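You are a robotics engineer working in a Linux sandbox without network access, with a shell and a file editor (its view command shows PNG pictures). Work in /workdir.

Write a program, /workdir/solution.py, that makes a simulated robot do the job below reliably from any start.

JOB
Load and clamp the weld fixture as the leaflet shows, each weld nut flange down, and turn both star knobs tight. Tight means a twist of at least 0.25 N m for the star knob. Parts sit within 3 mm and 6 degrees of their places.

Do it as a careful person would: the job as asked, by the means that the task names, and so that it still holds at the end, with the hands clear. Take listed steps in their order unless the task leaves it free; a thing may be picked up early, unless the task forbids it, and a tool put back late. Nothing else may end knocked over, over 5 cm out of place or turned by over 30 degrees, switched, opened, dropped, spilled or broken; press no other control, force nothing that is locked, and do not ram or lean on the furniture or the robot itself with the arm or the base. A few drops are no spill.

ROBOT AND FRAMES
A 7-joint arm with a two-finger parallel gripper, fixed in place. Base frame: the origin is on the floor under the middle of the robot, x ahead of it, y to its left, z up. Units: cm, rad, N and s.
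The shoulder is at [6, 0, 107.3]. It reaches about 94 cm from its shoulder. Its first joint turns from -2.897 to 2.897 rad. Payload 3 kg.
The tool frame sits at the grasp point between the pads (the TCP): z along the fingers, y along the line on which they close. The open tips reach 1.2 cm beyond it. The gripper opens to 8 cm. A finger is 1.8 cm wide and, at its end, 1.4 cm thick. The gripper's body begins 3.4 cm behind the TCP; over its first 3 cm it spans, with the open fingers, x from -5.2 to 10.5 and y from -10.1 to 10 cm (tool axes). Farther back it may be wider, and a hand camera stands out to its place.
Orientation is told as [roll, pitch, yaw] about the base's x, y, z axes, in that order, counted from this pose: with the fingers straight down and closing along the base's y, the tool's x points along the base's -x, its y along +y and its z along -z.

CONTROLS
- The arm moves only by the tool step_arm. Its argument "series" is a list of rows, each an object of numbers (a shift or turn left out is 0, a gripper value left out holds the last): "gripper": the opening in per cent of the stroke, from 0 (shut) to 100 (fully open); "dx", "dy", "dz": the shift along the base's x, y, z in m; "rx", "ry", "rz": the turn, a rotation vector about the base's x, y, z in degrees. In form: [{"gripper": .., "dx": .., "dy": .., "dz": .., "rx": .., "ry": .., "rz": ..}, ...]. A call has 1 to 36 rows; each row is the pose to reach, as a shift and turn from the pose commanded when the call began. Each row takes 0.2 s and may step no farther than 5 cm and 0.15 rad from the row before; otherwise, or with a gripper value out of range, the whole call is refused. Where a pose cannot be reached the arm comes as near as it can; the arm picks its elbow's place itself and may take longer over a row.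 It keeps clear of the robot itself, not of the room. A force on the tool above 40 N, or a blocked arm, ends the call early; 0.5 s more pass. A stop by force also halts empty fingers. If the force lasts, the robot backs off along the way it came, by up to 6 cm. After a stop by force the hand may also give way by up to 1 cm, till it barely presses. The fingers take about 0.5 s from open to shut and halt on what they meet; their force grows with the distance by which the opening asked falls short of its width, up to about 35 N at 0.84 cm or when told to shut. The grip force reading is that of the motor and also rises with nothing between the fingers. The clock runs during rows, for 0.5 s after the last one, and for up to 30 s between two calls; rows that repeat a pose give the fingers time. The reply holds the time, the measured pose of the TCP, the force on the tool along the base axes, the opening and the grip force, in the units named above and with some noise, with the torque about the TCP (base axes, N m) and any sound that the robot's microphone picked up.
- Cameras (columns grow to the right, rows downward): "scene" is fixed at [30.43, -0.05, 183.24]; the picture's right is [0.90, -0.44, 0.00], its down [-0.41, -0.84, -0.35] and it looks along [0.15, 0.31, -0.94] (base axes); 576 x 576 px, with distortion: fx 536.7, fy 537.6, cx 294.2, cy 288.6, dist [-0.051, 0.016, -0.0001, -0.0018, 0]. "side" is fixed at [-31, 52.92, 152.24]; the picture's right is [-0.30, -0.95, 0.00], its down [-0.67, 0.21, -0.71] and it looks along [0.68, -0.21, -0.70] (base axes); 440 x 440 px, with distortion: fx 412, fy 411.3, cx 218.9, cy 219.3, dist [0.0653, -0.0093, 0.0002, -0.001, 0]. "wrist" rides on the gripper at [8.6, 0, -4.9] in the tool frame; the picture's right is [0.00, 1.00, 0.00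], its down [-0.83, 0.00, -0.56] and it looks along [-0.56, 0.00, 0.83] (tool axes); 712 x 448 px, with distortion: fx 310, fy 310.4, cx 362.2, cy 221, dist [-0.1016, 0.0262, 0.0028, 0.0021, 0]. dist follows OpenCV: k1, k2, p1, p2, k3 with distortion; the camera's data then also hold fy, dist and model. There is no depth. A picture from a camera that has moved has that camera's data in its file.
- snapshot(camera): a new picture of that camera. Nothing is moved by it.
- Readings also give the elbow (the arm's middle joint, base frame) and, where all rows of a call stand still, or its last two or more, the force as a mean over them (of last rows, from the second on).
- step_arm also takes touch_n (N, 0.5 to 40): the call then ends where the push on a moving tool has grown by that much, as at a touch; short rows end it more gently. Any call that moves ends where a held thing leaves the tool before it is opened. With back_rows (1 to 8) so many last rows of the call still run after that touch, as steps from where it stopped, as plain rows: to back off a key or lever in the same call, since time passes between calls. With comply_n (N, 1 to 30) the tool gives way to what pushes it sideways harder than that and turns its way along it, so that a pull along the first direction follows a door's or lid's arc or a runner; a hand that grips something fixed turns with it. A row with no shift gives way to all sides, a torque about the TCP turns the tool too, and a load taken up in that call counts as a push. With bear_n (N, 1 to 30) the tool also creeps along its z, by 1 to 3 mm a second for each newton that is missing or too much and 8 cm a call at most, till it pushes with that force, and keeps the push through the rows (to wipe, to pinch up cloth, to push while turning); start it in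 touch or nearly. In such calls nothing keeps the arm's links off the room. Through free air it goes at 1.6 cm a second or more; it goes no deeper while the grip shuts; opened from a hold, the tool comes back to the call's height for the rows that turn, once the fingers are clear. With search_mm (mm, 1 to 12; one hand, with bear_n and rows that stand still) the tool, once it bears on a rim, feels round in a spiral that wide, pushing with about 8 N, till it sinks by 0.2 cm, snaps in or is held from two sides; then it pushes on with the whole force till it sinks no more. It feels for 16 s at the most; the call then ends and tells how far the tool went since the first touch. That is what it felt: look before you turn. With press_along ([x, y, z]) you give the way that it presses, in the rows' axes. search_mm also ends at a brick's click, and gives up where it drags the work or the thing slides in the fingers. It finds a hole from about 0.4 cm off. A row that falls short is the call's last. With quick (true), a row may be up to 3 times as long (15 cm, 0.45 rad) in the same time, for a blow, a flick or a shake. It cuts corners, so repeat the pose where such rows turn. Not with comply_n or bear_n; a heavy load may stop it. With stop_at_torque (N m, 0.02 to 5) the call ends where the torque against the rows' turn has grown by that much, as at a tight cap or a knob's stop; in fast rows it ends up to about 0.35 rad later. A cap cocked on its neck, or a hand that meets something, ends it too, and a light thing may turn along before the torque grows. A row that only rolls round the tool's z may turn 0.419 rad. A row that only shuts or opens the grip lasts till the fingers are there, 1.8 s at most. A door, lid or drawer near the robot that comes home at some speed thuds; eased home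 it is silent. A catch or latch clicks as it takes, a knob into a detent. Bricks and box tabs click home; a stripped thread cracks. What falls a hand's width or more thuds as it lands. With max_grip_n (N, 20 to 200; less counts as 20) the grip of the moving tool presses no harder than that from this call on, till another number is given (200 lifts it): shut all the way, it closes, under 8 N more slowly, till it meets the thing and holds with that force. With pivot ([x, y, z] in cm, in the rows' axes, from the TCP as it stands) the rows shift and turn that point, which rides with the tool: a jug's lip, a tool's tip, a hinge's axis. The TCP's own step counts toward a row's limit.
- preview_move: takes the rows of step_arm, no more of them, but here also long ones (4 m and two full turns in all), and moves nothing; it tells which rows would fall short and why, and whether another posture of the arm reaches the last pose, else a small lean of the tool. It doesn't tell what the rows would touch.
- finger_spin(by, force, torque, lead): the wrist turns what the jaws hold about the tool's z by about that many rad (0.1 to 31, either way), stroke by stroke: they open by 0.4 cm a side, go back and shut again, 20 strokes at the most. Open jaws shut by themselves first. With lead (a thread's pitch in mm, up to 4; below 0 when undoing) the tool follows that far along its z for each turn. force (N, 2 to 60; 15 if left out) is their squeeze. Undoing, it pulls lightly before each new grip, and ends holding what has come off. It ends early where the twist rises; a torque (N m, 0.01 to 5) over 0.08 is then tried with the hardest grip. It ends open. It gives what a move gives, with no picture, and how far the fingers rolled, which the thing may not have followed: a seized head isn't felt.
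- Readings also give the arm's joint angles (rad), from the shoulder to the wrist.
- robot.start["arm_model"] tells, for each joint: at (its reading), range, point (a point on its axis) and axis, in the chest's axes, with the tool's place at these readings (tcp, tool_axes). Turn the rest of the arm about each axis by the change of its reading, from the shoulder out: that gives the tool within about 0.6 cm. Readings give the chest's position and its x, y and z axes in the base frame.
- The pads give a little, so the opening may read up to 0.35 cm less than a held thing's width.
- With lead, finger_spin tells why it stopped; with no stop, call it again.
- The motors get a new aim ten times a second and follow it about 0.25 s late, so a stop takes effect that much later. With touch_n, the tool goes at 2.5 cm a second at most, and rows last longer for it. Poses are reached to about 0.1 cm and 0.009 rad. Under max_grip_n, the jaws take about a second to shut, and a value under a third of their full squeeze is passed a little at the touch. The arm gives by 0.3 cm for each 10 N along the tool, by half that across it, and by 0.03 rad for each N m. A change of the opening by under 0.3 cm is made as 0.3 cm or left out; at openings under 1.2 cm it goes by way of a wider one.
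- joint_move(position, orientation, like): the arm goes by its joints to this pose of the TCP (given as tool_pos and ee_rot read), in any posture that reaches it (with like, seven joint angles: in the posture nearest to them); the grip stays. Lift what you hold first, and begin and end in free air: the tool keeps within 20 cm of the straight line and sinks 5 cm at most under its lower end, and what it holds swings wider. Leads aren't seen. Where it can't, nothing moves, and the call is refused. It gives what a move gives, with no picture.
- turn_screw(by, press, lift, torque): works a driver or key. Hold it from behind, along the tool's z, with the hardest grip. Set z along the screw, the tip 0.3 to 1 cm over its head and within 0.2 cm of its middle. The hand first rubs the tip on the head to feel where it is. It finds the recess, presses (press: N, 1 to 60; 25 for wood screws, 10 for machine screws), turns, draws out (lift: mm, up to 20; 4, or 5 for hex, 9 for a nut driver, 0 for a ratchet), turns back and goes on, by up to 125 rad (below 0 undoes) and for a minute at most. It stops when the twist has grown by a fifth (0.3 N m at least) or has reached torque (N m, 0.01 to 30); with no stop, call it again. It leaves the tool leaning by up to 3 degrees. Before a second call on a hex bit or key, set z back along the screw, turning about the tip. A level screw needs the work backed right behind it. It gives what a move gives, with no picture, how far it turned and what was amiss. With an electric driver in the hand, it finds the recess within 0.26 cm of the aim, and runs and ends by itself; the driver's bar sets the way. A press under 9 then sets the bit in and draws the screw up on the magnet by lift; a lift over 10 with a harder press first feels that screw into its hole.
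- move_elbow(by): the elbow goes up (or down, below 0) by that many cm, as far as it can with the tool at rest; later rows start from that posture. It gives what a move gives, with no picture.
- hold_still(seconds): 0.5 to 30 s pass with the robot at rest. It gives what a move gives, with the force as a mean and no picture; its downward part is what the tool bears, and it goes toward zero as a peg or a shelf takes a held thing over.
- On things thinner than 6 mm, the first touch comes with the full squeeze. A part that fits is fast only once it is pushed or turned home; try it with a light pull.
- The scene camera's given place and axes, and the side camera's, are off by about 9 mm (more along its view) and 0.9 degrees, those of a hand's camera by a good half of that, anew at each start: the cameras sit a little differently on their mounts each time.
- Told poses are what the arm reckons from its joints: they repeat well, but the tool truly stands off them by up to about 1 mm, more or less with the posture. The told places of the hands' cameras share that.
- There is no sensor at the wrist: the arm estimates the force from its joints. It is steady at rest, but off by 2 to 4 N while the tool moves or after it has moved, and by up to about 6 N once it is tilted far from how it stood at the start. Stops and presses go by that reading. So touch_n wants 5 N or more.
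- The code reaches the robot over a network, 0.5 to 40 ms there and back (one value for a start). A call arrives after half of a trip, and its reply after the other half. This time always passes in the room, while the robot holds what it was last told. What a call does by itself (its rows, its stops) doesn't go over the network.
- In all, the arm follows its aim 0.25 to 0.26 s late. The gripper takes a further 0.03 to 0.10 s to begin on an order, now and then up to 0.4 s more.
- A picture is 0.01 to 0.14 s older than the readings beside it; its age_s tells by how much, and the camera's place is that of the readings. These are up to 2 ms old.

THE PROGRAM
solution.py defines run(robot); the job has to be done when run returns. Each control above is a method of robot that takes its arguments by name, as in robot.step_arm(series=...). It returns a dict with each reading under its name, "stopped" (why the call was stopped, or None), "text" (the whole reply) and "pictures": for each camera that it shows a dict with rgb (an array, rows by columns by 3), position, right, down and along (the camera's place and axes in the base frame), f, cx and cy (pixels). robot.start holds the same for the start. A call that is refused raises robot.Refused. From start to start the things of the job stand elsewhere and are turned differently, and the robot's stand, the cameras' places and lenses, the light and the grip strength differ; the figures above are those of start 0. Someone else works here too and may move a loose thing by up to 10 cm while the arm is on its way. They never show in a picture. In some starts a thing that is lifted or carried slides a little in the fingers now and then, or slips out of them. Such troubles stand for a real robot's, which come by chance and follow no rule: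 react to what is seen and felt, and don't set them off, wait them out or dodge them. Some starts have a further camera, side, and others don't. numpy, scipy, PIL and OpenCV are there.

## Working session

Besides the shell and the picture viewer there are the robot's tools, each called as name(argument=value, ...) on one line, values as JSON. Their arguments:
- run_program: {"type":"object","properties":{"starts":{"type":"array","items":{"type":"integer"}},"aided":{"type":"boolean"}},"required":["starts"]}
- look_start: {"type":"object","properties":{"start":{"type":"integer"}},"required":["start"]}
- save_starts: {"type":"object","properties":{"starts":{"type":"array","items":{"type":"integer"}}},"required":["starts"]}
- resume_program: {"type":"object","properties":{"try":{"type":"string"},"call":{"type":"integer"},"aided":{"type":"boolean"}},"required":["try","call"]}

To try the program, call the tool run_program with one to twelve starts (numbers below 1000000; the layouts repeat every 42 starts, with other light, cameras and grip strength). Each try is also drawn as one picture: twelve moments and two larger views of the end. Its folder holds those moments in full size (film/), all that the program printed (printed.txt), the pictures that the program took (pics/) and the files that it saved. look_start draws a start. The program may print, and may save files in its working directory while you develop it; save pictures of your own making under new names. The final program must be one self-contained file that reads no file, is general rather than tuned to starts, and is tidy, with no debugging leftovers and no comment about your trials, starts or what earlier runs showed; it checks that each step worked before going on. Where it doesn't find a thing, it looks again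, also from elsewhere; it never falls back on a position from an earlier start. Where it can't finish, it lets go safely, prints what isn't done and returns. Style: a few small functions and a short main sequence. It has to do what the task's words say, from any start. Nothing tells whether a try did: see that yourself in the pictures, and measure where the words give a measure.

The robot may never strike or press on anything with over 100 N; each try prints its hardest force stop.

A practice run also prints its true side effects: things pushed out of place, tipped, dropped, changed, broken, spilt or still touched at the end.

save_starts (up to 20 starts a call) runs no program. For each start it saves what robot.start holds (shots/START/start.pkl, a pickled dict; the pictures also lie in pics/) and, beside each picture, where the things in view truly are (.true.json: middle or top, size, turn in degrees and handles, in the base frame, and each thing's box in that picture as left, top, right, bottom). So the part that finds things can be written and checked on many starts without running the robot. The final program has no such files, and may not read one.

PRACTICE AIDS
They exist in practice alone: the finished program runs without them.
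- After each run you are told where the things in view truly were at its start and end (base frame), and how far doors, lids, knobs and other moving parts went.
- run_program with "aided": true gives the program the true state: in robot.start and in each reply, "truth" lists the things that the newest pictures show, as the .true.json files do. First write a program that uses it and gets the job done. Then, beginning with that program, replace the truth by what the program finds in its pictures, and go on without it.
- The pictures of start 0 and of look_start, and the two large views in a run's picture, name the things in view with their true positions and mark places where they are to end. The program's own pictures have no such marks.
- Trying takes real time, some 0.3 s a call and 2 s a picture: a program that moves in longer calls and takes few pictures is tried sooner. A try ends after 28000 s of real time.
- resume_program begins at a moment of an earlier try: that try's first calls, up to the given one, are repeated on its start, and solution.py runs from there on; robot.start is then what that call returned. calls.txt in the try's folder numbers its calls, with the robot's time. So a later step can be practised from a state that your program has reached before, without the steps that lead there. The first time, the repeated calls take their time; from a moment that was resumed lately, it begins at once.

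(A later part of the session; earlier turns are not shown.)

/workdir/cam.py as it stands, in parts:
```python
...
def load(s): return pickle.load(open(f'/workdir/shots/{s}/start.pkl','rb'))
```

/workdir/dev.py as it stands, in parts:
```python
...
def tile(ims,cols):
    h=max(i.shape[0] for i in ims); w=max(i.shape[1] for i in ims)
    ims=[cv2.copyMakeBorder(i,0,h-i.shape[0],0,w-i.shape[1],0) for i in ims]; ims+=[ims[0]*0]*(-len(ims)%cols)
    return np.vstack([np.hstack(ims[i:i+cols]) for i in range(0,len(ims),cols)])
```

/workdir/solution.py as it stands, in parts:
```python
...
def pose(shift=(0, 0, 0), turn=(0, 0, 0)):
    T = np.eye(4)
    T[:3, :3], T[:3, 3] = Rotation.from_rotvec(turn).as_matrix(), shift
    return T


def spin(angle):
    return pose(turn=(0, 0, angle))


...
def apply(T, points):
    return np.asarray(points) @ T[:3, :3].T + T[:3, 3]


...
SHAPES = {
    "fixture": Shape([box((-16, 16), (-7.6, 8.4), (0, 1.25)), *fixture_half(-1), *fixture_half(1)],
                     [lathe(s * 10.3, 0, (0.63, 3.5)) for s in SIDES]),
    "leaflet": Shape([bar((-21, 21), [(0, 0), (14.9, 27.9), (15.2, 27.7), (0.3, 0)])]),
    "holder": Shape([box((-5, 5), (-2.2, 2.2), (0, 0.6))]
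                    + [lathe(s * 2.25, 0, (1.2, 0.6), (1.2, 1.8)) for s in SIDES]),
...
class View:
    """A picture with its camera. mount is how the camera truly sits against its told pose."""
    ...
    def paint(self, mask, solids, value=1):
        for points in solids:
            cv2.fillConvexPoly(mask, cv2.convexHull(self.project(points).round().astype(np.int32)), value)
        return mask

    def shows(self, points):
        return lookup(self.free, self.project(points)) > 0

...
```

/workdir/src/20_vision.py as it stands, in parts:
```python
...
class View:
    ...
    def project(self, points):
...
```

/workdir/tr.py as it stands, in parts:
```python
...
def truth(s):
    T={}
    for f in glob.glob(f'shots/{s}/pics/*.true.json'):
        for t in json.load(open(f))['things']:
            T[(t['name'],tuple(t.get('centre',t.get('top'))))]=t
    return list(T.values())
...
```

```bash
cd /workdir && cat src/20_vision.py src/30_arm.py collect.py dev.py tr.py
```

```text
# ---------------------------------------------------------------- pictures

LENS = np.array([[0, -0.8275, -0.5614, 8.6], [1, 0, 0, 0], [0, -0.5614, 0.8275, -4.9], [0, 0, 0, 1]])


class View:
    """A picture with its camera. mount is how the camera truly sits against its told pose."""

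    def __init__(self, picture, mount=np.eye(4), opening=None):
        self.told = np.eye(4)
        self.told[:3] = np.transpose([picture[k] for k in ("right", "down", "along", "position")])
        self.camera = self.told @ mount
        self.tool = self.told @ inv(LENS)
        self.focal = np.array([picture["f"], picture.get("fy", picture["f"])])
        self.centre = np.array([picture["cx"], picture["cy"]])
        self.dist = np.array(picture.get("dist", np.zeros(5)), float)
        self.rgb = picture["rgb"].astype(np.float32)
        self.tone = cv2.GaussianBlur(np.sqrt(self.rgb + 8), (0, 0), 0.6)
        self.free = np.pad(np.ones(np.subtract(self.rgb.shape[:2], 8), np.uint8), 4)
        for corners in [] if opening is None else hand_boxes(opening)[:4]:
            self.paint(self.free, [apply(self.tool, box(*corners.T))], 0)

    def project(self, points):
        p = apply(inv(self.camera), points)
        x, y = (p[:, :2] / p[:, 2:].clip(0.5)).clip(-1.8, 1.8).T
        k1, k2, p1, p2, k3 = self.dist
        r = x * x + y * y
        gain = 1 + r * (k1 + r * (k2 + r * k3))
        return np.c_[x * gain + 2 * p1 * x * y + p2 * (r + 2 * x * x),
                     y * gain + 2 * p2 * x * y + p1 * (r + 2 * y * y)] * self.focal + self.centre

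    def on_level(self, pixels, z):
        """Where the pixels' rays meet the level z."""
        bent = (np.reshape(pixels, (-1, 1, 2)) - self.centre) / self.focal
        rays = np.insert(cv2.undistortPoints(bent, np.eye(3), self.dist)[:, 0], 2, 1, axis=1)
        rays, eye = rays @ self.camera[:3, :3].T, self.camera[:3, 3]
        return eye + rays * (z - eye[2]) / rays[:, 2:].clip(None, -0.01)

    def paint(self, mask, solids, value=1):
        for points in solids:
            cv2.fillConvexPoly(mask, cv2.convexHull(self.project(points).round().astype(np.int32)), value)
        return mask

    def shows(self, points):
        return lookup(self.free, self.project(points)) > 0

    def edges(self, shape, T, others=()):
        """The shape's edges that the picture can show, in the base frame: points, directions, lengths."""
        eye = self.camera[:3, 3]
        e = shape.outline(apply(inv(T), eye))
        points = apply(T, e[:, :3])
        keep = self.shows(points)
        for other in others:
            back = inv(other.pose)
            keep[keep] = ~other.shape.hides(apply(back, points[keep]), apply(back, eye))
        return points[keep], e[keep, 3:6] @ T[:3, :3].T, e[keep, 12]

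    def edge_offsets(self, pixels, normals, blur):
        """How far along each normal the nearest clear edge lies (px), and how clear it is (0 to 1)."""
        steps = np.arange(-int(6 * blur) - 4, int(6 * blur) + 5) / 2
        at = (pixels[:, None] + steps[:, None] * normals[:, None]).astype(np.float32)
        line = cv2.remap(self.tone, at, None, cv2.INTER_CUBIC, borderMode=cv2.BORDER_REPLICATE)
        slope = norm(line[:, 2:] - line[:, :-2], axis=2)
        before, here, after, steps = slope[:, :-2], slope[:, 1:-1], slope[:, 2:], steps[2:-2]
        peaks = here * ((here > before) & (here >= after))
        best = np.arange(len(at)), np.argmax(peaks.clip(0, 2) * np.exp(-0.5 * (steps / blur) ** 2), axis=1)
        bend = (before + after - 2 * here)[best].clip(None, -1e-3)
        offsets = steps[best[1]] + ((before - after)[best] / bend / 4).clip(-0.3, 0.3)
        return offsets, (peaks[best] - 0.2).clip(0, 1)


def lookup(image, pixels):
    """The image's values at the pixels; 0 outside it."""
    u, v = np.moveaxis(np.round(pixels).astype(int), -1, 0)
    height, width = image.shape[:2]
    return image[v.clip(0, height - 1), u.clip(0, width - 1)] * ((u >= 0) & (u < width) & (v >= 0) & (v < height))


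def normals_in(view, points, directions):
    """The edges' pixels, their normals, and the pixels per cm along them."""
    pixels = view.project(points)
    along = (view.project(points + 0.01 * directions) - pixels) * 100
    scale = norm(along, axis=1) + 1e-6
    return pixels, along[:, ::-1] * [-1, 1] / scale[:, None], scale


def fit(view, shape, start, slack, others=(), axes=np.eye(4), blurs=(3, 3, 2, 1.5, 1, 1)):
    """Move a shape till its edges meet the picture's; gives the pose and the share of edges met.

    slack is how far it may be expected to shift (cm) and turn (rad), along the given axes.
    """
    frame = pose(apply(start, shape.middle), turn_of(axes))
    state, T, score = np.zeros(6), start, 0.0
    for blur in blurs:
        points, directions, lengths = view.edges(shape, T, others)
        if len(points) < 12:
            return T, 0.0
        pixels, normals, scale = normals_in(view, points, directions)
        offsets, clear = view.edge_offsets(pixels, normals, blur)
        size = (lengths * scale).clip(0, 4) / 4
        weight = size * clear / (1 + (offsets / (0.6 * blur)) ** 2) / blur ** 2
        arms = points - apply(T, shape.middle)
        moves = [*frame[:3, :3].T, *[np.cross(axis, arms) for axis in frame[:3, :3].T]]
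        J = np.transpose([np.sum((view.project(points + 1e-3 * m) - pixels) * normals, axis=1) for m in moves]) * 1e3
        stiffness = 1 / np.square(slack)
        state = state + np.linalg.solve(J.T * weight @ J + np.diag(stiffness), J.T * weight @ offsets - stiffness * state)
        T = frame @ pose(state[:3], state[3:]) @ inv(frame) @ start
        score = np.average(clear * np.exp(-0.5 * offsets ** 2), weights=size)
    return T, score


def edge_maps(view):
    """For eight directions, how well each pixel lies on an edge that faces that way."""
    gx, gy = (cv2.Sobel(view.tone, -1, *d, scale=1 / 8) for d in ((1, 0), (0, 1)))
    slopes = [norm(gx * np.cos(a) + gy * np.sin(a), axis=2) for a in np.arange(8, dtype=np.float32) * PI / 8]
    return [cv2.GaussianBlur((slopes[k] - slopes[k - 4]).clip(0, 0.8) * view.free, (0, 0), 1.3) for k in range(8)]


def slide(view, maps, shape, T, reach, others=()):
    """Shift a shape by up to reach (cm) over the bench, to where its edges match best; gives match and pose."""
    points, directions, lengths = view.edges(shape, T, others)
    if len(points) < 12:
        return 0.0, T
    pixels, normals, scale = normals_in(view, points, directions)
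    bins = np.round(np.arctan2(normals[:, 1], normals[:, 0]) * 8 / PI).astype(int) % 8
    middle = points.mean(0)
    r = int(reach * view.focal[0] / norm(middle - view.camera[:3, 3])) + 1
    match = np.zeros((2 * r + 1, 2 * r + 1), np.float32)
    weights = lengths * scale / np.sum(lengths * scale)
    for (u, v), k, weight in zip(pixels, bins, weights):
        match += weight * cv2.getRectSubPix(maps[k], match.shape, (u, v))
    _, best, _, at = cv2.minMaxLoc(match)
    return best, pose(view.on_level(view.project([middle]) + at - r, middle[2])[0] - middle) @ T


def plate_poses(view):
    """The two ways in which the fixture could stand on the largest teal patch within reach."""
    r, g, b = np.moveaxis(np.log(cv2.GaussianBlur(view.rgb, (0, 0), 1) + 6), 2, 0)
    teal = ((r - g < -0.4) & (b - g > -0.08) & (b - g < 0.32) & (g > 3.5)).astype(np.uint8)
    teal = cv2.morphologyEx(teal, cv2.MORPH_OPEN, np.ones((3, 3)))
    labels = cv2.connectedComponents(cv2.dilate(teal, np.ones((9, 9))))[1][teal > 0]
    if len(labels) < 100:
        return []
    points = view.on_level(np.argwhere(teal)[:, ::-1], BENCH + 1.2)[:, :2]
    near = norm(points - SHOULDER[:2], axis=1) < 85
    if near.sum() < 100:
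        return []
    middle, size, angle = cv2.minAreaRect(points[labels == np.bincount(labels[near]).argmax()].astype(np.float32))
    if not 10 < max(size) < 45:
        return []
    yaw = np.radians(angle + 90 * (size[1] > size[0]))
    return [pose((*middle, BENCH), (0, 0, yaw + k * PI)) @ pose((0, -0.4, 0)) for k in (0, 1)]


def calibrate(sightings):
    """The camera's mount and the fixture's pose that agree best with the fixture's (view, pose) sightings."""
    marks = box((-14, -5, 5, 14), (-6, 0, 7), (1, 4))

    def unpack(x):
        return pose(x[:3], x[3:6]), pose((*x[6:8], BENCH + x[8]), (0, 0, x[9]))

    def errors(x):
        mount, fixture = unpack(x)
        off = [apply(inv(view.told @ mount) @ fixture, marks) - apply(inv(view.camera) @ seen, marks)
               for view, seen in sightings]
        return np.r_[np.ravel(off) / 0.25, x[:3] / 0.4, x[3:6] / 0.012, x[8] / 0.06]

    first = sightings[0][1]
    return unpack(least_squares(errors, np.r_[np.zeros(6), first[:2, 3], 0, turn_of(first)[2]], loss="soft_l1").x)


# ---------------------------------------------------------------- the arm

DOWN = pose(turn=(0, PI, 0))        # fingers straight down, closing along y


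def bearing(point):
    return np.arctan2(point[1] - SHOULDER[1], point[0] - SHOULDER[0])


def wrist_turn(T):
    """A tool pose's yaw against its bearing, in the range that the last joint covers."""
    M = T @ DOWN
    return (np.arctan2(M[1, 0] - M[0, 1], M[0, 0] + M[1, 1]) - bearing(T[:3, 3]) + 0.75 * PI) % (2 * PI) - 0.75 * PI


def stretch(T):
    """The least distance from the shoulder to the wrist with the tool at T."""
    x, y, z = apply(inv(T), SHOULDER)
    return np.hypot(np.hypot(x, y) - 8.8, z + 20.7)


def between(A, B, step):
    """Tool poses from A to B in a straight line, turning the way that the wrist allows."""
    ends = []
    for T in (A, B):
        yaw = wrist_turn(T) + bearing(T[:3, 3])
        ends.append(np.r_[T[:3, 3], turn_of(T @ DOWN @ spin(-yaw)), yaw])
    change = ends[1] - ends[0]
    n = int(max(norm(change[:3]) / step, norm(change[3:]) / 0.13)) + 1
    return [pose(x[:3], x[3:6]) @ spin(x[6]) @ DOWN for x in np.linspace(*ends, n + 1)[1:]]


def aim(target, distance, yaw, lean):
    """The tool pose from which the hand camera looks at a point; lean tips the fingers away from the camera."""
    T = pose(target) @ spin(yaw) @ pose(turn=(0, -lean, 0)) @ DOWN
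    return T @ pose(-apply(LENS, (0, 0, distance)))


class Arm:
    def __init__(self, robot):
        self.robot, self.mount = robot, np.eye(4)
        self.note(robot.start)

    def note(self, reply):
        self.reply, self.opening = reply, reply["gripper_width"]
        self.pose = pose(reply["tool_pos"], Rotation.from_euler("xyz", reply["ee_rot"]).as_rotvec()) @ DOWN
        return reply

    def rows(self, path):
        return [dict(zip(("dx", "dy", "dz", "rx", "ry", "rz"),
                         np.r_[(T - self.pose)[:3, 3] / 100, np.degrees(turn_of(T @ inv(self.pose)))].tolist()))
                for T in path]

    def move(self, *goals, opening=None, step=4.0, **options):
        """Go through the poses; tells whether the tool got to the last one unstopped."""
        path = [T for A, B in zip((self.pose, *goals), goals) for T in between(A, B, step)]
        for k in range(0, len(path), 22):
            rows = self.rows(path[k:k + 22])
            if opening is not None:
                rows[0]["gripper"] = float(np.clip(opening / 8 * 100, 0, 100))
            if self.note(self.robot.step_arm(series=rows, **options))["stopped"]:
                return False
            if norm((path[k:k + 22][-1] - self.pose)[:3, 3]) > 1:
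                return False
        return True

    def look(self):
        return View(self.robot.snapshot(camera="wrist")["pictures"]["wrist"], self.mount, self.opening)

import pickle,time
FLAT=(2,2,0.02,1e-3,1e-3,0.2); FREE=(1,1,1,.04,.04,.04)
def run(robot):
    arm=Arm(robot); log=[]
    def look(tag):
        o=robot.snapshot(camera="wrist"); log.append((tag,o,arm.opening)); return View(o["pictures"]["wrist"],arm.mount,arm.opening)
    guess=[p for c in ('scene','side') if c in robot.start['pictures'] for p in plate_poses(View(robot.start['pictures'][c]))][0][:3,3]
    high=arm.pose.copy(); high[2,3]=max(high[2,3],108)
    arm.move(high,aim(guess,46,bearing(guess),-0.15))
    v=look('first'); fx=SHAPES['fixture']; maps=edge_maps(v)
    c=[fit(v,fx,slide(v,maps,fx,T,2)[1],FREE) for T in plate_poses(v)]
    F,sc=max(c,key=lambda x:x[1]); S=[(v,F)]; print('first',[round(x[1],2) for x in c],end=' ')
    arm.mount,F=calibrate(S); yaw=turn_of(F)[2]+PI/2
    for y,d,dy,lean in ((0,24,-PI/2,-.1),(-1,24,0,-.4),(0,24,PI/2,-.1),(-2,24,PI,-.35)):
        ok=arm.move(aim(apply(F,(0,y,3)),d,yaw+dy,lean)); v=look('cal')
        T,sc=fit(v,fx,slide(v,edge_maps(v),fx,F,2.5)[1],FREE); print(ok,round(sc,2),end=' '); S.append((v,T)); arm.mount,F=calibrate(S)
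    print(); print('mount',arm.mount[:3,3].round(2),np.degrees(turn_of(arm.mount)).round(2),'F',F[:3,3].round(2),np.degrees(turn_of(F))[2].round(2),'res',[np.abs((inv(F)@v.told@arm.mount@inv(v.camera)@T)[:3,3]).max().round(2) for v,T in S])
    for x,y in ((0,-13),(-35,-11),(-33,13),(0,10),(31,12),(33,-11)):
        T=aim(apply(F,(x,y+3,0)),32,yaw,-.25)
        while stretch(T)>70: T=pose(-np.r_[(T[:2,3]-SHOULDER[:2])/70,0])@T
        ok=arm.move(T); look('survey')
        if not ok: print('short',x,y,arm.reply['text'])
    pickle.dump(dict(log=log,F=F,mount=arm.mount,start=robot.start),open('log.pkl','wb'))
import json,cv2,numpy as np,pickle,glob,os
def loadpic(path):
    p=json.load(open(path[:-4]+'.json')); p['rgb']=cv2.imread(path)[...,::-1]; return p
def draw(view,items,z=2,roi=None):
    x0,y0,x1,y1=roi or (0,0,view.rgb.shape[1],view.rgb.shape[0])
    im=cv2.resize(view.rgb[y0:y1,x0:x1].astype(np.uint8),None,fx=z,fy=z,interpolation=cv2.INTER_CUBIC)[...,::-1].copy()
    for shape,T,*txt in items:
        P=view.edges(shape,T)[0]
        if not len(P): continue
        uv=(view.project(P)-[x0,y0]+.5)*z-.5
        for q in uv: cv2.circle(im,(int(round(q[0])),int(round(q[1]))),int(z>2),(255,0,255),-1)
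        if txt: cv2.putText(im,txt[0],(int(uv[:,0].min()),int(uv[:,1].min())-3),0,.5,(0,255,255))
    return im
def tile(ims,cols):
    h=max(i.shape[0] for i in ims); w=max(i.shape[1] for i in ims)
    ims=[cv2.copyMakeBorder(i,0,h-i.shape[0],0,w-i.shape[1],0) for i in ims]; ims+=[ims[0]*0]*(-len(ims)%cols)
    return np.vstack([np.hstack(ims[i:i+cols]) for i in range(0,len(ims),cols)])
import json,glob,collections,numpy as np,pickle
def truth(s):
    T={}
    for f in glob.glob(f'shots/{s}/pics/*.true.json'):
        for t in json.load(open(f))['things']:
            T[(t['name'],tuple(t.get('centre',t.get('top'))))]=t
    return list(T.values())
if __name__=='__main__':
  for s in range(60):
    T=truth(s)
    far=[(t['name'],round(float(np.hypot(t['centre'][0]-6,t['centre'][1])),1)) for t in T if np.hypot(t['centre'][0]-6,t['centre'][1])>77]
    odd=[(t['name'],t['centre'],t['tilt'],t['foot_top_z']) for t in T if t['tilt'] or t['foot_top_z'][0]!=74]
    print(s,far,odd)
  print([t['centre'] for t in truth(0)][:4],[t['centre'] for t in truth(42)][:4])
```

View /workdir/start0/pics/000_scene.png

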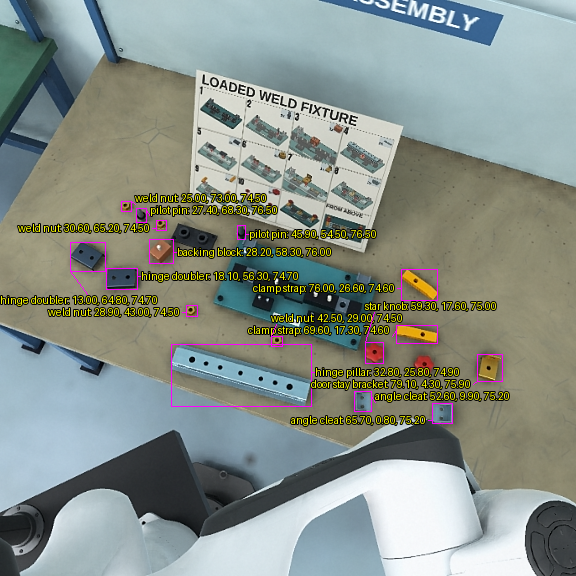

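```bash
cd /workdir && nproc && free -g && python -c "
import pickle,cv2,dev,numpy as np
for s in (3,26):
    d=pickle.load(open(f'runs/009_start{s}/log.pkl','rb'))
    ims=[o['pictures']['wrist']['rgb'][...,::-1].copy() for t,o,_ in d['log'] if t=='survey']
    cv2.imwrite(f'v/sv{s}.png',dev.tile(ims,2))
"; python -c "
import tr
for t in tr.truth(3): print(t)
" | cut -c1-330; cat runs/009_start3/printed.txt | head
```

```text
2
               total        used        free      shared  buff/cache   available
Mem:               3           0           3           0           0           3
Swap:              0           0           0
{'name': 'backing block', 'centre': [9.5, 52.9, 76.0], 'size': [4.0, 3.0, 4.0], 'yaw': -30.0, 'tilt': 0, 'foot_top_z': [74.0, 78.0], 'box': [146, 304, 165, 317]}
{'name': 'hinge pillar', 'centre': [38.6, 25.9, 74.9], 'size': [28.4, 5.6, 1.9], 'yaw': -60.0, 'tilt': 0, 'foot_top_z': [74.0, 75.9], 'box': [250, 308, 356, 380]}
{'name': 'door stay bracket', 'centre': [86.4, 19.2, 75.9], 'size': [3.4, 4.2, 3.9], 'yaw': -20.0, 'tilt': 0, 'foot_top_z': [74.0, 77.8], 'box': [456, 264, 474, 285]}
{'name': 'pilot pin', 'centre': [12.9, 69.6, 76.5], 'size': [2.0, 2.0, 5.0], 'yaw': 71.0, 'tilt': 0, 'foot_top_z': [74.0, 79.0], 'box': [135, 247, 144, 258]}
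{'name': 'hinge doubler', 'centre': [9.3, 75.4, 74.7], 'size': [6.0, 4.2, 1.4], 'yaw': -106.0, 'tilt': 0, 'foot_top_z': [74.0, 75.3], 'box': [112, 232, 131, 257]}
{'name': 'angle cleat', 'centre': [58.4, 5.6, 75.2], 'size': [3.6, 3.4, 2.4], 'yaw': -4.0, 'tilt': 0, 'foot_top_z': [74.0, 76.4], 'box': [400, 363, 421, 381]}
{'name': 'clamp strap', 'centre': [61.5, 28.3, 74.6], 'size': [2.0, 8.4, 1.2], 'yaw': 129.0, 'tilt': 0, 'foot_top_z': [74.0, 75.2], 'box': [362, 278, 379, 309]}
{'name': 'pilot pin', 'centre': [19.6, 51.0, 76.5], 'size': [2.0, 2.0, 5.0], 'yaw': -79.0, 'tilt': 0, 'foot_top_z': [74.0, 79.0], 'box': [188, 292, 196, 301]}
{'name': 'hinge doubler', 'centre': [0.6, 71.8, 74.7], 'size': [6.0, 4.2, 1.4], 'yaw': -12.0, 'tilt': 0, 'foot_top_z': [74.0, 75.3], 'box': [85, 258, 111, 280]}
{'name': 'angle cleat', 'centre': [79.3, 12.5, 75.2], 'size': [3.6, 3.4, 2.4], 'yaw': -132.0, 'tilt': 0, 'foot_top_z': [74.0, 76.4], 'box': [451, 300, 465, 317]}
{'name': 'clamp strap', 'centre': [71.4, 20.8, 74.6], 'size': [2.0, 8.4, 1.2], 'yaw': 94.0, 'tilt': 0, 'foot_top_z': [74.0, 75.2], 'box': [402, 287, 431, 310]}
{'name': 'weld nut', 'centre': [27.4, 53.9, 74.5], 'size': [2.2, 2.2, 1.0], 'yaw': 173.0, 'tilt': 0, 'foot_top_z': [74.0, 75.0], 'box': [210, 272, 218, 280]}
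{'name': 'weld nut', 'centre': [6.1, 59.1, 74.5], 'size': [2.2, 2.2, 1.0], 'yaw': 137.0, 'tilt': 0, 'foot_top_z': [74.0, 75.0], 'box': [131, 294, 140, 303]}
{'name': 'weld nut', 'centre': [32.0, 76.6, 74.5], 'size': [2.2, 2.2, 1.0], 'yaw': -80.0, 'tilt': 0, 'foot_top_z': [74.0, 75.0], 'box': [188, 200, 197, 208]}
{'name': 'weld nut', 'centre': [28.2, 81.7, 74.5], 'size': [2.2, 2.2, 1.0], 'yaw': -66.0, 'tilt': 0, 'foot_top_z': [74.0, 75.0], 'box': [169, 192, 177, 200]}
{'name': 'star knob', 'centre': [73.3, 32.6, 75.0], 'size': [3.9, 3.4, 2.1], 'yaw': 5.0, 'tilt': 0, 'foot_top_z': [74.0, 76.1], 'box': [392, 251, 407, 265]}
first [np.float64(0.37), np.float64(0.66)] True 0.69 True 0.66 True 0.7 True 0.66 
mount [-0.32 -0.05 -0.59] [-0.15  0.47 -0.2 ] F [43.53 43.55 74.  ] -45.1 res [np.float64(0.12), np.float64(0.03), np.float64(0.02), np.float64(0.03), np.float64(0.02)]
```

View /workdir/v/sv3.png

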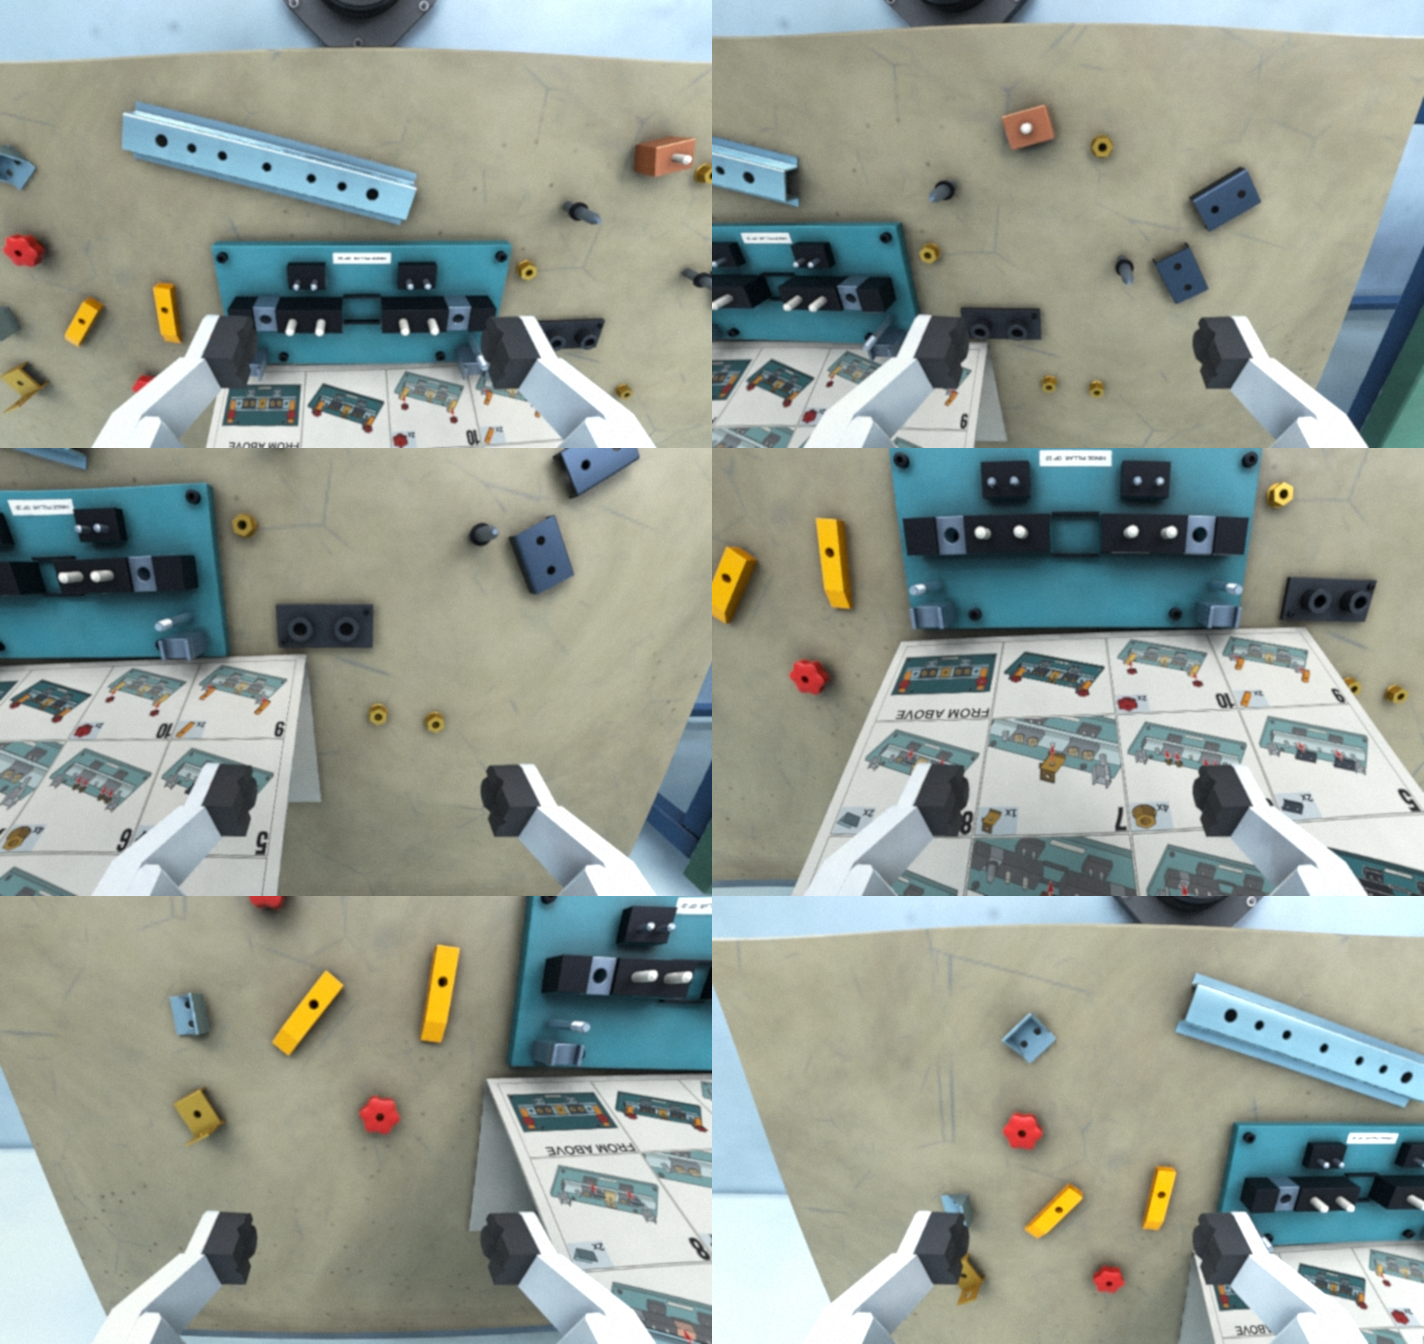

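View /workdir/v/sv26.png

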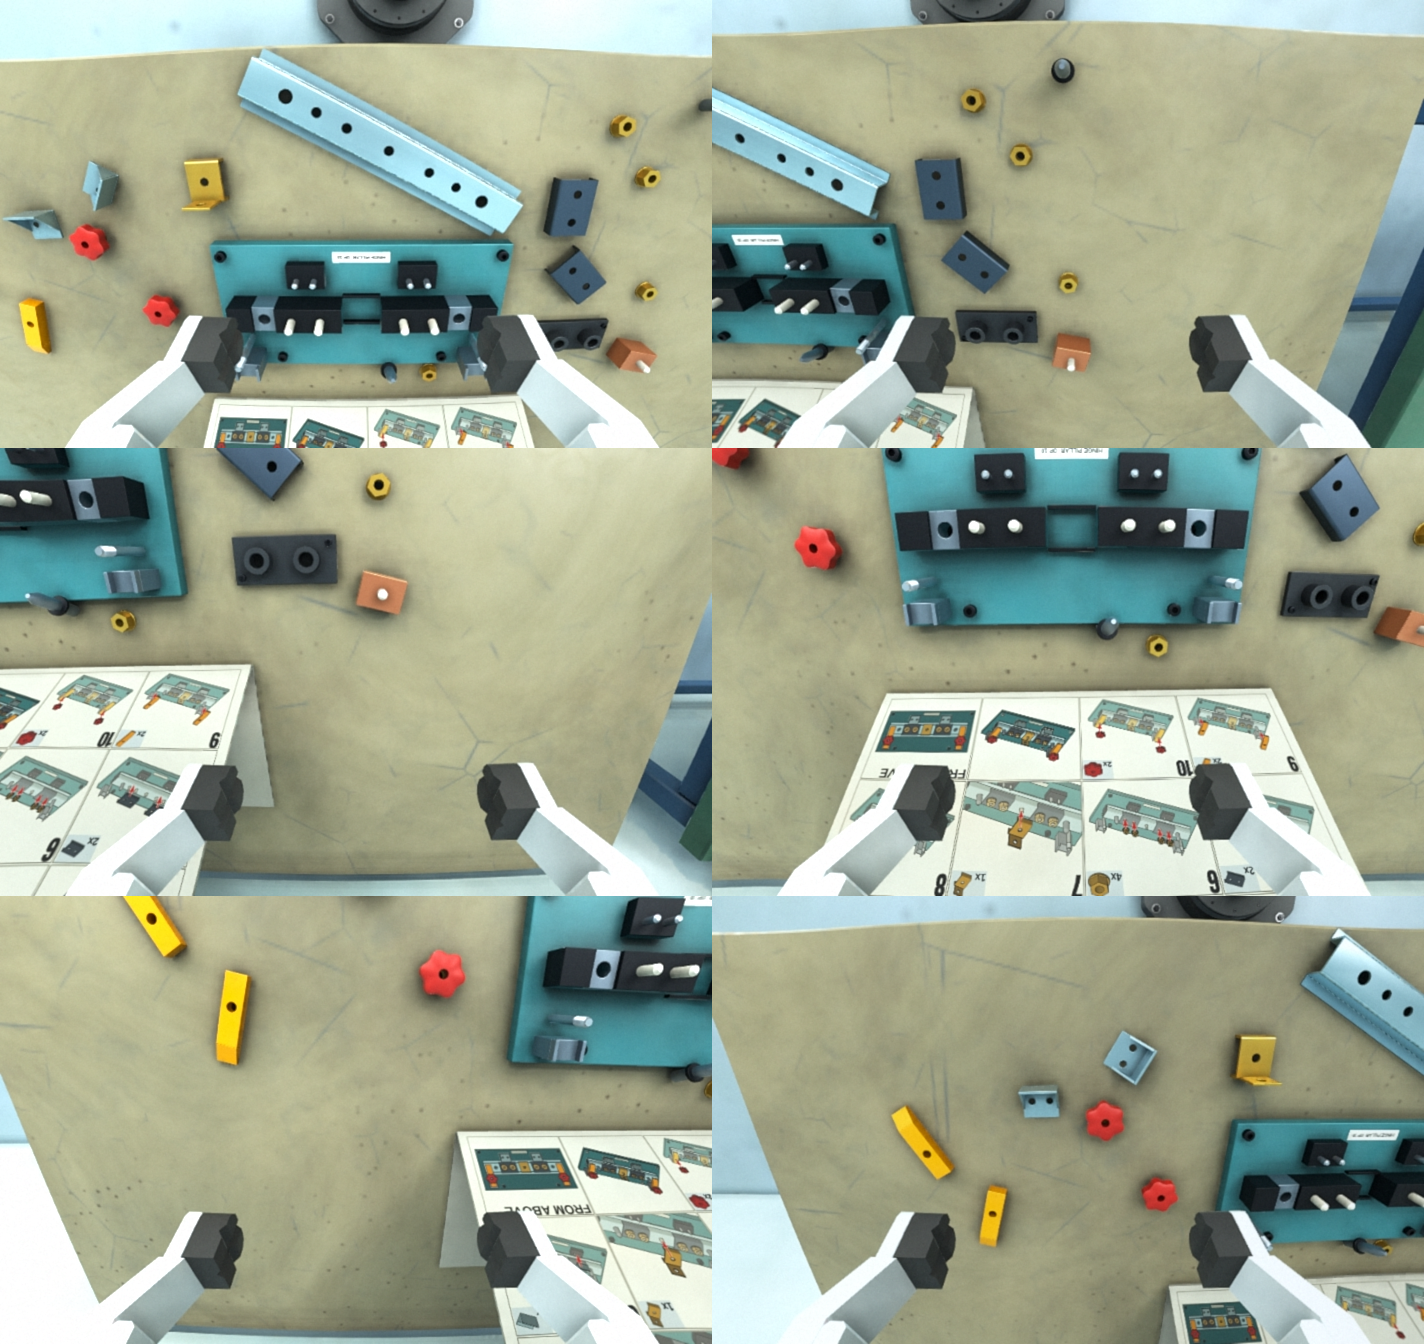

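```bash
cd /workdir && cat > data.py <<'EOF'
import pickle,numpy as np,tr,json,glob
NAMES={'backing block':'block','hinge pillar':'pillar','door stay bracket':'bracket','pilot pin':'pin','hinge doubler':'doubler','angle cleat':'cleat','clamp strap':'strap','weld nut':'nut','star knob':'knob'}
STARTS=(3,4,7,8,10,13,14,26,33,36)
def true_poses(S,s):
    out=[]
    for t in tr.truth(s):
        if t['name'] in NAMES:
            k=NAMES[t['name']]; sh=S.SHAPES[k]
            c=np.array(t['centre'],float); T=S.pose(c)@S.spin(np.radians(t['yaw']))@S.pose(-sh.middle)
            if not t['tilt']: T[2,3]=t['foot_top_z'][0]
            out.append((k,T,t))
    return out
def load(s): return pickle.load(open(f'runs/009_start{s}/log.pkl','rb'))
EOF
cat > col.py <<'EOF'
import solution as S,numpy as np,cv2,data,collections
import matplotlib
EOF
python col.py 2>&1 | tail -1
cat > col.py <<'EOF'
import solution as S,numpy as np,cv2,data,collections,pickle
C=collections.defaultdict(list)
for s in data.STARTS:
    d=data.load(s); tp=data.true_poses(S,s)
    for tag,o,op in d['log']:
        if tag not in('survey','cal'): continue
        v=S.View(o['pictures']['wrist'],d['mount'],op)
        L=np.log(cv2.GaussianBlur(v.rgb,(0,0),1)+6)
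        rg,bg=L[...,0]-L[...,1],L[...,2]-L[...,1]
        b=(abs(rg)<.25)&(bg<-.08)&(bg>-.6)&(L[...,1]>4.2)
        ref=np.median(L[b],axis=0)
        if tag=='survey' : C['_ref'].append([s,*np.exp(ref)-6])
        N=L-ref; f=np.dstack([N[...,0]-N[...,1],N[...,2]-N[...,1],N.max(2)])
        for k,T,t in tp+[('fixture',d['F'],None)]:
            m=v.paint(np.zeros(v.free.shape,np.uint8),[S.apply(T,x) for x in S.SHAPES[k].solids])
            if not v.shows(S.apply(T,S.SHAPES[k].corners)).all(): continue
            m=cv2.erode(m,np.ones((5,5)))&v.free
            px=f[m>0]
            if len(px)>10: C[k].append(px[np.random.choice(len(px),60)])
        px=f[b]; C['bench'].append(px[np.random.choice(len(px),200)])
print(np.array(C.pop('_ref'))[::6].round())
im=np.full((900,1800,3),255,np.uint8)
cols=dict(block=(60,110,200),pillar=(255,200,120),bracket=(0,150,150),pin=(0,0,0),doubler=(160,40,0),cleat=(255,0,255),strap=(0,200,255),nut=(0,200,0),knob=(0,0,255),fixture=(150,150,0),bench=(128,128,128))
for k,v in C.items():
    v=np.vstack(v); print(k,len(v),*[np.percentile(v[:,i],[5,25,50,75,95]).round(2) for i in range(3)])
    for p in v[np.random.choice(len(v),1500)]:
        cv2.circle(im,(int(350+p[0]*280),int(250-p[1]*280)),1,cols[k],-1)
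        cv2.circle(im,(int(1550+p[1]*280),int(250-p[2]*280)),1,cols[k],-1)
for x in np.arange(-1,2.1,.5): cv2.line(im,(int(350+x*280),0),(int(350+x*280),900),(200,200,200))
for x in np.arange(-2,1.1,.5): cv2.line(im,(int(1550+x*280),0),(int(1550+x*280),900),(200,200,200)); cv2.line(im,(0,int(250-x*280)),(1800,int(250-x*280)),(200,200,200))
cv2.imwrite('v/col.png',im)
EOF
python col.py
```

```text
ModuleNotFoundError: No module named 'matplotlib'
[[  3. 163. 162. 141.]
 [  4. 111. 113.  95.]
 [  7. 134. 126. 100.]
 [  8. 108. 108.  90.]
 [ 10. 146. 151. 134.]
 [ 13. 121. 117.  95.]
 [ 14. 105. 110.  92.]
 [ 26. 185. 185. 149.]
 [ 33. 120. 115.  91.]
 [ 36. 125. 127. 110.]]
strap 4440 [0.21 0.29 0.33 0.36 0.42] [-2.6  -2.16 -1.87 -1.62 -1.1 ] [-0.22  0.33  0.5   0.56  0.62]
knob 2220 [0.74 0.98 1.16 1.26 1.36] [-0.01  0.1   0.13  0.15  0.17] [-0.6   0.1   0.26  0.35  0.47]
bench 20000 [-0.03 -0.01 -0.    0.    0.02] [-0.02 -0.01  0.    0.02  0.08] [-0.3  -0.07  0.01  0.09  0.32]
pin 5640 [-0.33 -0.17 -0.13 -0.1  -0.04] [0.1  0.19 0.23 0.27 0.3 ] [-1.37 -0.86 -0.49 -0.25  0.04]
nut 9840 [0.05 0.12 0.15 0.2  0.27] [-0.98 -0.76 -0.6  -0.53 -0.25] [-0.95 -0.45 -0.16  0.03  0.38]
block 1680 [0.02 0.33 0.39 0.43 0.5 ] [-0.28 -0.2  -0.12 -0.09  0.11] [-0.57 -0.19  0.04  0.18  0.61]
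fixture 660 [-0.73 -0.65 -0.55 -0.24 -0.09] [0.23 0.25 0.26 0.28 0.31] [-1.13 -0.66 -0.08  0.19  0.35]
pillar 1140 [-0.43 -0.32 -0.3  -0.26 -0.07] [0.18 0.25 0.28 0.29 0.31] [-0.13  0.23  0.43  0.57  0.84]
doubler 3900 [-0.32 -0.29 -0.26 -0.22 -0.15] [0.23 0.34 0.37 0.39 0.4 ] [-1.11 -0.45 -0.28 -0.01  0.42]
bracket 2640 [0.1  0.12 0.15 0.19 0.27] [-0.89 -0.7  -0.66 -0.61 -0.5 ] [-0.64 -0.2  -0.03  0.08  0.22]
cleat 3720 [-0.35 -0.3  -0.26 -0.2  -0.17] [0.12 0.19 0.27 0.29 0.32] [-0.48 -0.2   0.07  0.27  0.43]
```

View /workdir/v/col.png

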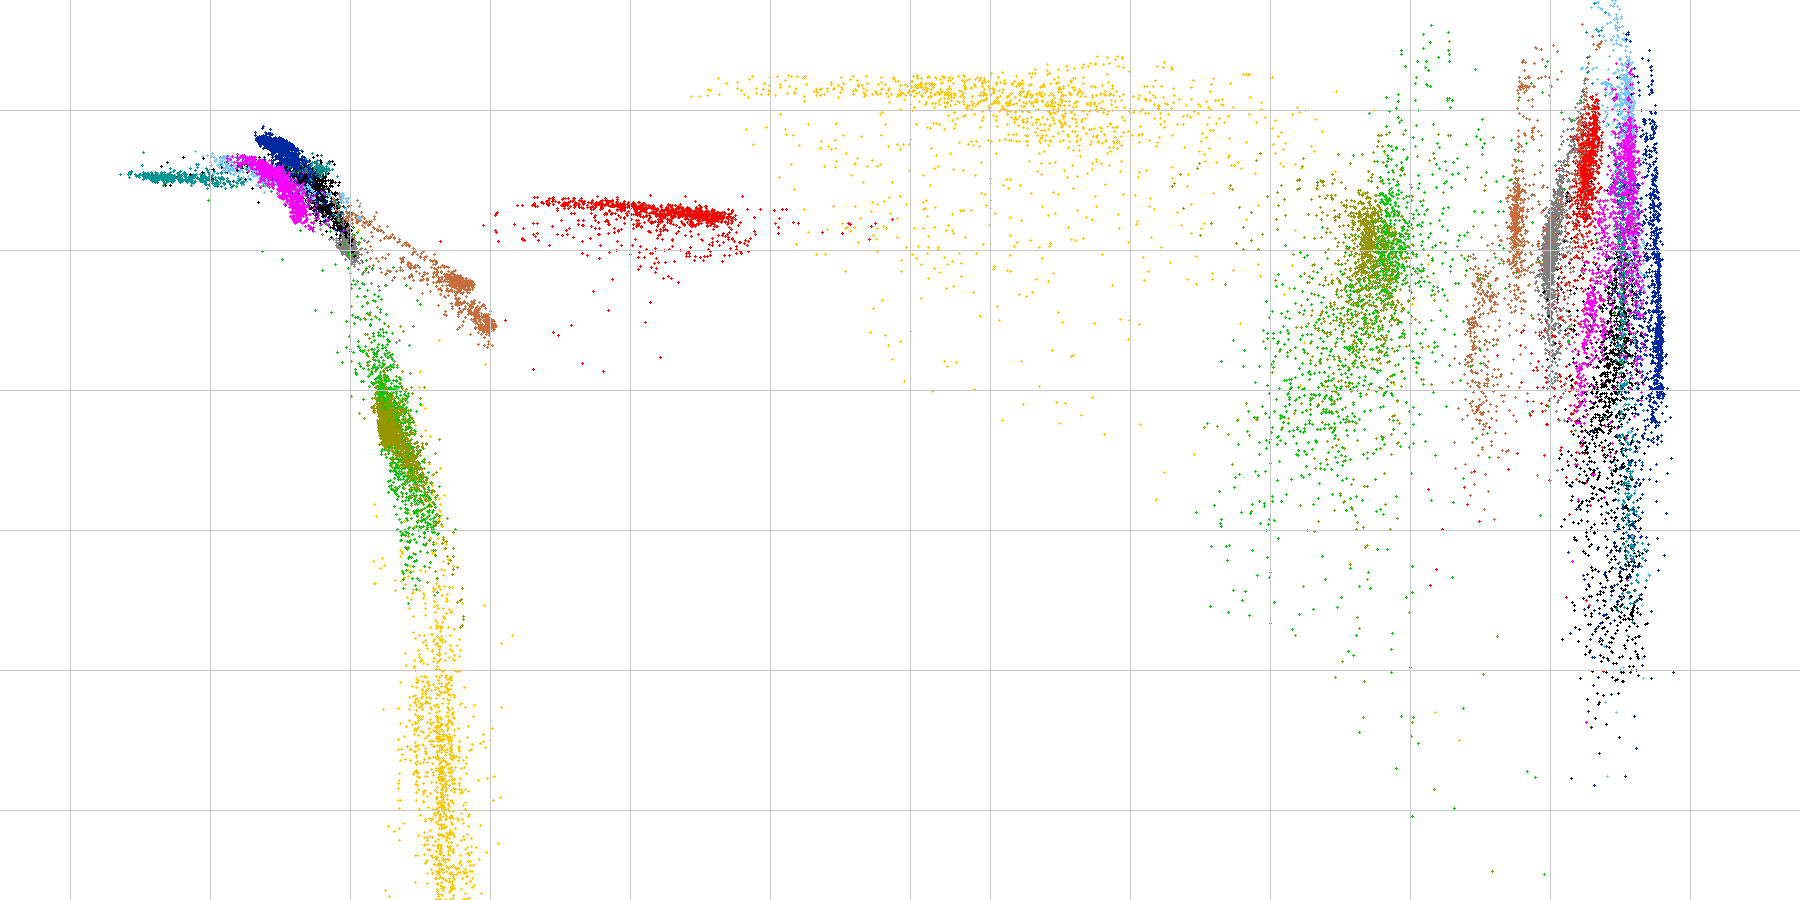

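```bash
cd /workdir && python -c "
import pickle,cv2,dev,numpy as np,data,solution as S
ims=[]
for s in (3,4,8,10,13,14):
    d=data.load(s)
    ims.append(d['log'][0][1]['pictures']['wrist']['rgb'][...,::-1].copy())
cv2.imwrite('v/first.png',dev.tile(ims,2))
for s in (3,7,10,26):
    d=data.load(s); r=[]
    for tag,o,op in d['log']:
        v=S.View(o['pictures']['wrist'],d['mount'],op)
        P=S.apply(d['F'],[(x,y,0) for x in range(-50,51,2) for y in range(-22,8,2) if abs(x)>18 or y<-9])
        P=P[v.shows(P)]; uv=v.project(P).round().astype(int); c=np.log(v.rgb[uv[:,1],uv[:,0]]+6)
        r.append([np.median(c[:,0]-c[:,1]),np.median(c[:,2]-c[:,1]),np.median(c[:,1])])
    print(s);print(np.array(r).T.round(2))
ims=[]
for s in (8,36):
    d=data.load(s)
    for k,T,t in data.true_poses(S,s):
        if k=='pin' and (t['tilt'] or T[2,3]>74.1):
            print(t)
            for tag,o,op in d['log']:
                v=S.View(o['pictures']['wrist'],d['mount'],op)
                c=np.array([t['centre']])
                if v.shows(c)[0]:
                    u=v.project(c)[0]; ims.append(cv2.resize(cv2.getRectSubPix(v.rgb.astype(np.uint8),(110,110),tuple(u)),None,fx=2.5,fy=2.5,interpolation=2)[...,::-1])
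cv2.imwrite('v/pins.png',dev.tile(ims,5))
"
```

```text
3
[[ 0.    0.01  0.01  0.    0.    0.    0.    0.    0.01  0.01  0.01]
 [-0.13 -0.11 -0.12 -0.1  -0.09 -0.13 -0.13 -0.13 -0.13 -0.13 -0.13]
 [ 5.06  5.09  5.05  5.17  5.14  5.09  5.09  5.12  5.08  5.08  5.16]]
7
[[ 0.06  0.06  0.06  0.04  0.06  0.06  0.06  0.06  0.06  0.07  0.06]
 [-0.21 -0.21 -0.19 -0.1  -0.17 -0.21 -0.22 -0.21 -0.2  -0.22 -0.21]
 [ 4.88  4.93  4.83  5.22  4.92  4.87  4.91  4.96  4.91  4.84  4.88]]
10
[[-0.04 -0.04 -0.04 -0.05 -0.04 -0.04 -0.04 -0.04 -0.04 -0.04 -0.04]
 [-0.11 -0.1  -0.1  -0.07 -0.08 -0.11 -0.12 -0.11 -0.11 -0.11 -0.11]
 [ 5.06  5.13  5.04  5.1   5.12  5.04  5.09  5.02  4.98  5.06  5.04]]
26
[[-0.01 -0.   -0.01 -0.01 -0.01 -0.01 -0.01 -0.    0.    0.01  0.  ]
 [-0.21 -0.19 -0.19 -0.17 -0.16 -0.21 -0.21 -0.2  -0.2  -0.2  -0.21]
 [ 5.19  4.96  5.15  5.2   5.26  5.24  5.21  5.29  5.14  5.18  5.05]]
{'name': 'pilot pin', 'centre': [22.9, 69.0, 77.1], 'size': [2.0, 2.0, 5.0], 'yaw': 30.0, 'tilt': 0, 'foot_top_z': [74.6, 79.6], 'box': [188, 282, 197, 295]}
{'name': 'pilot pin', 'centre': [34.5, 41.5, 76.4], 'size': [2.0, 2.0, 5.0], 'yaw': -154.0, 'tilt': 26, 'foot_top_z': [73.7, 79.2], 'box': [248, 284, 257, 300]}
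```

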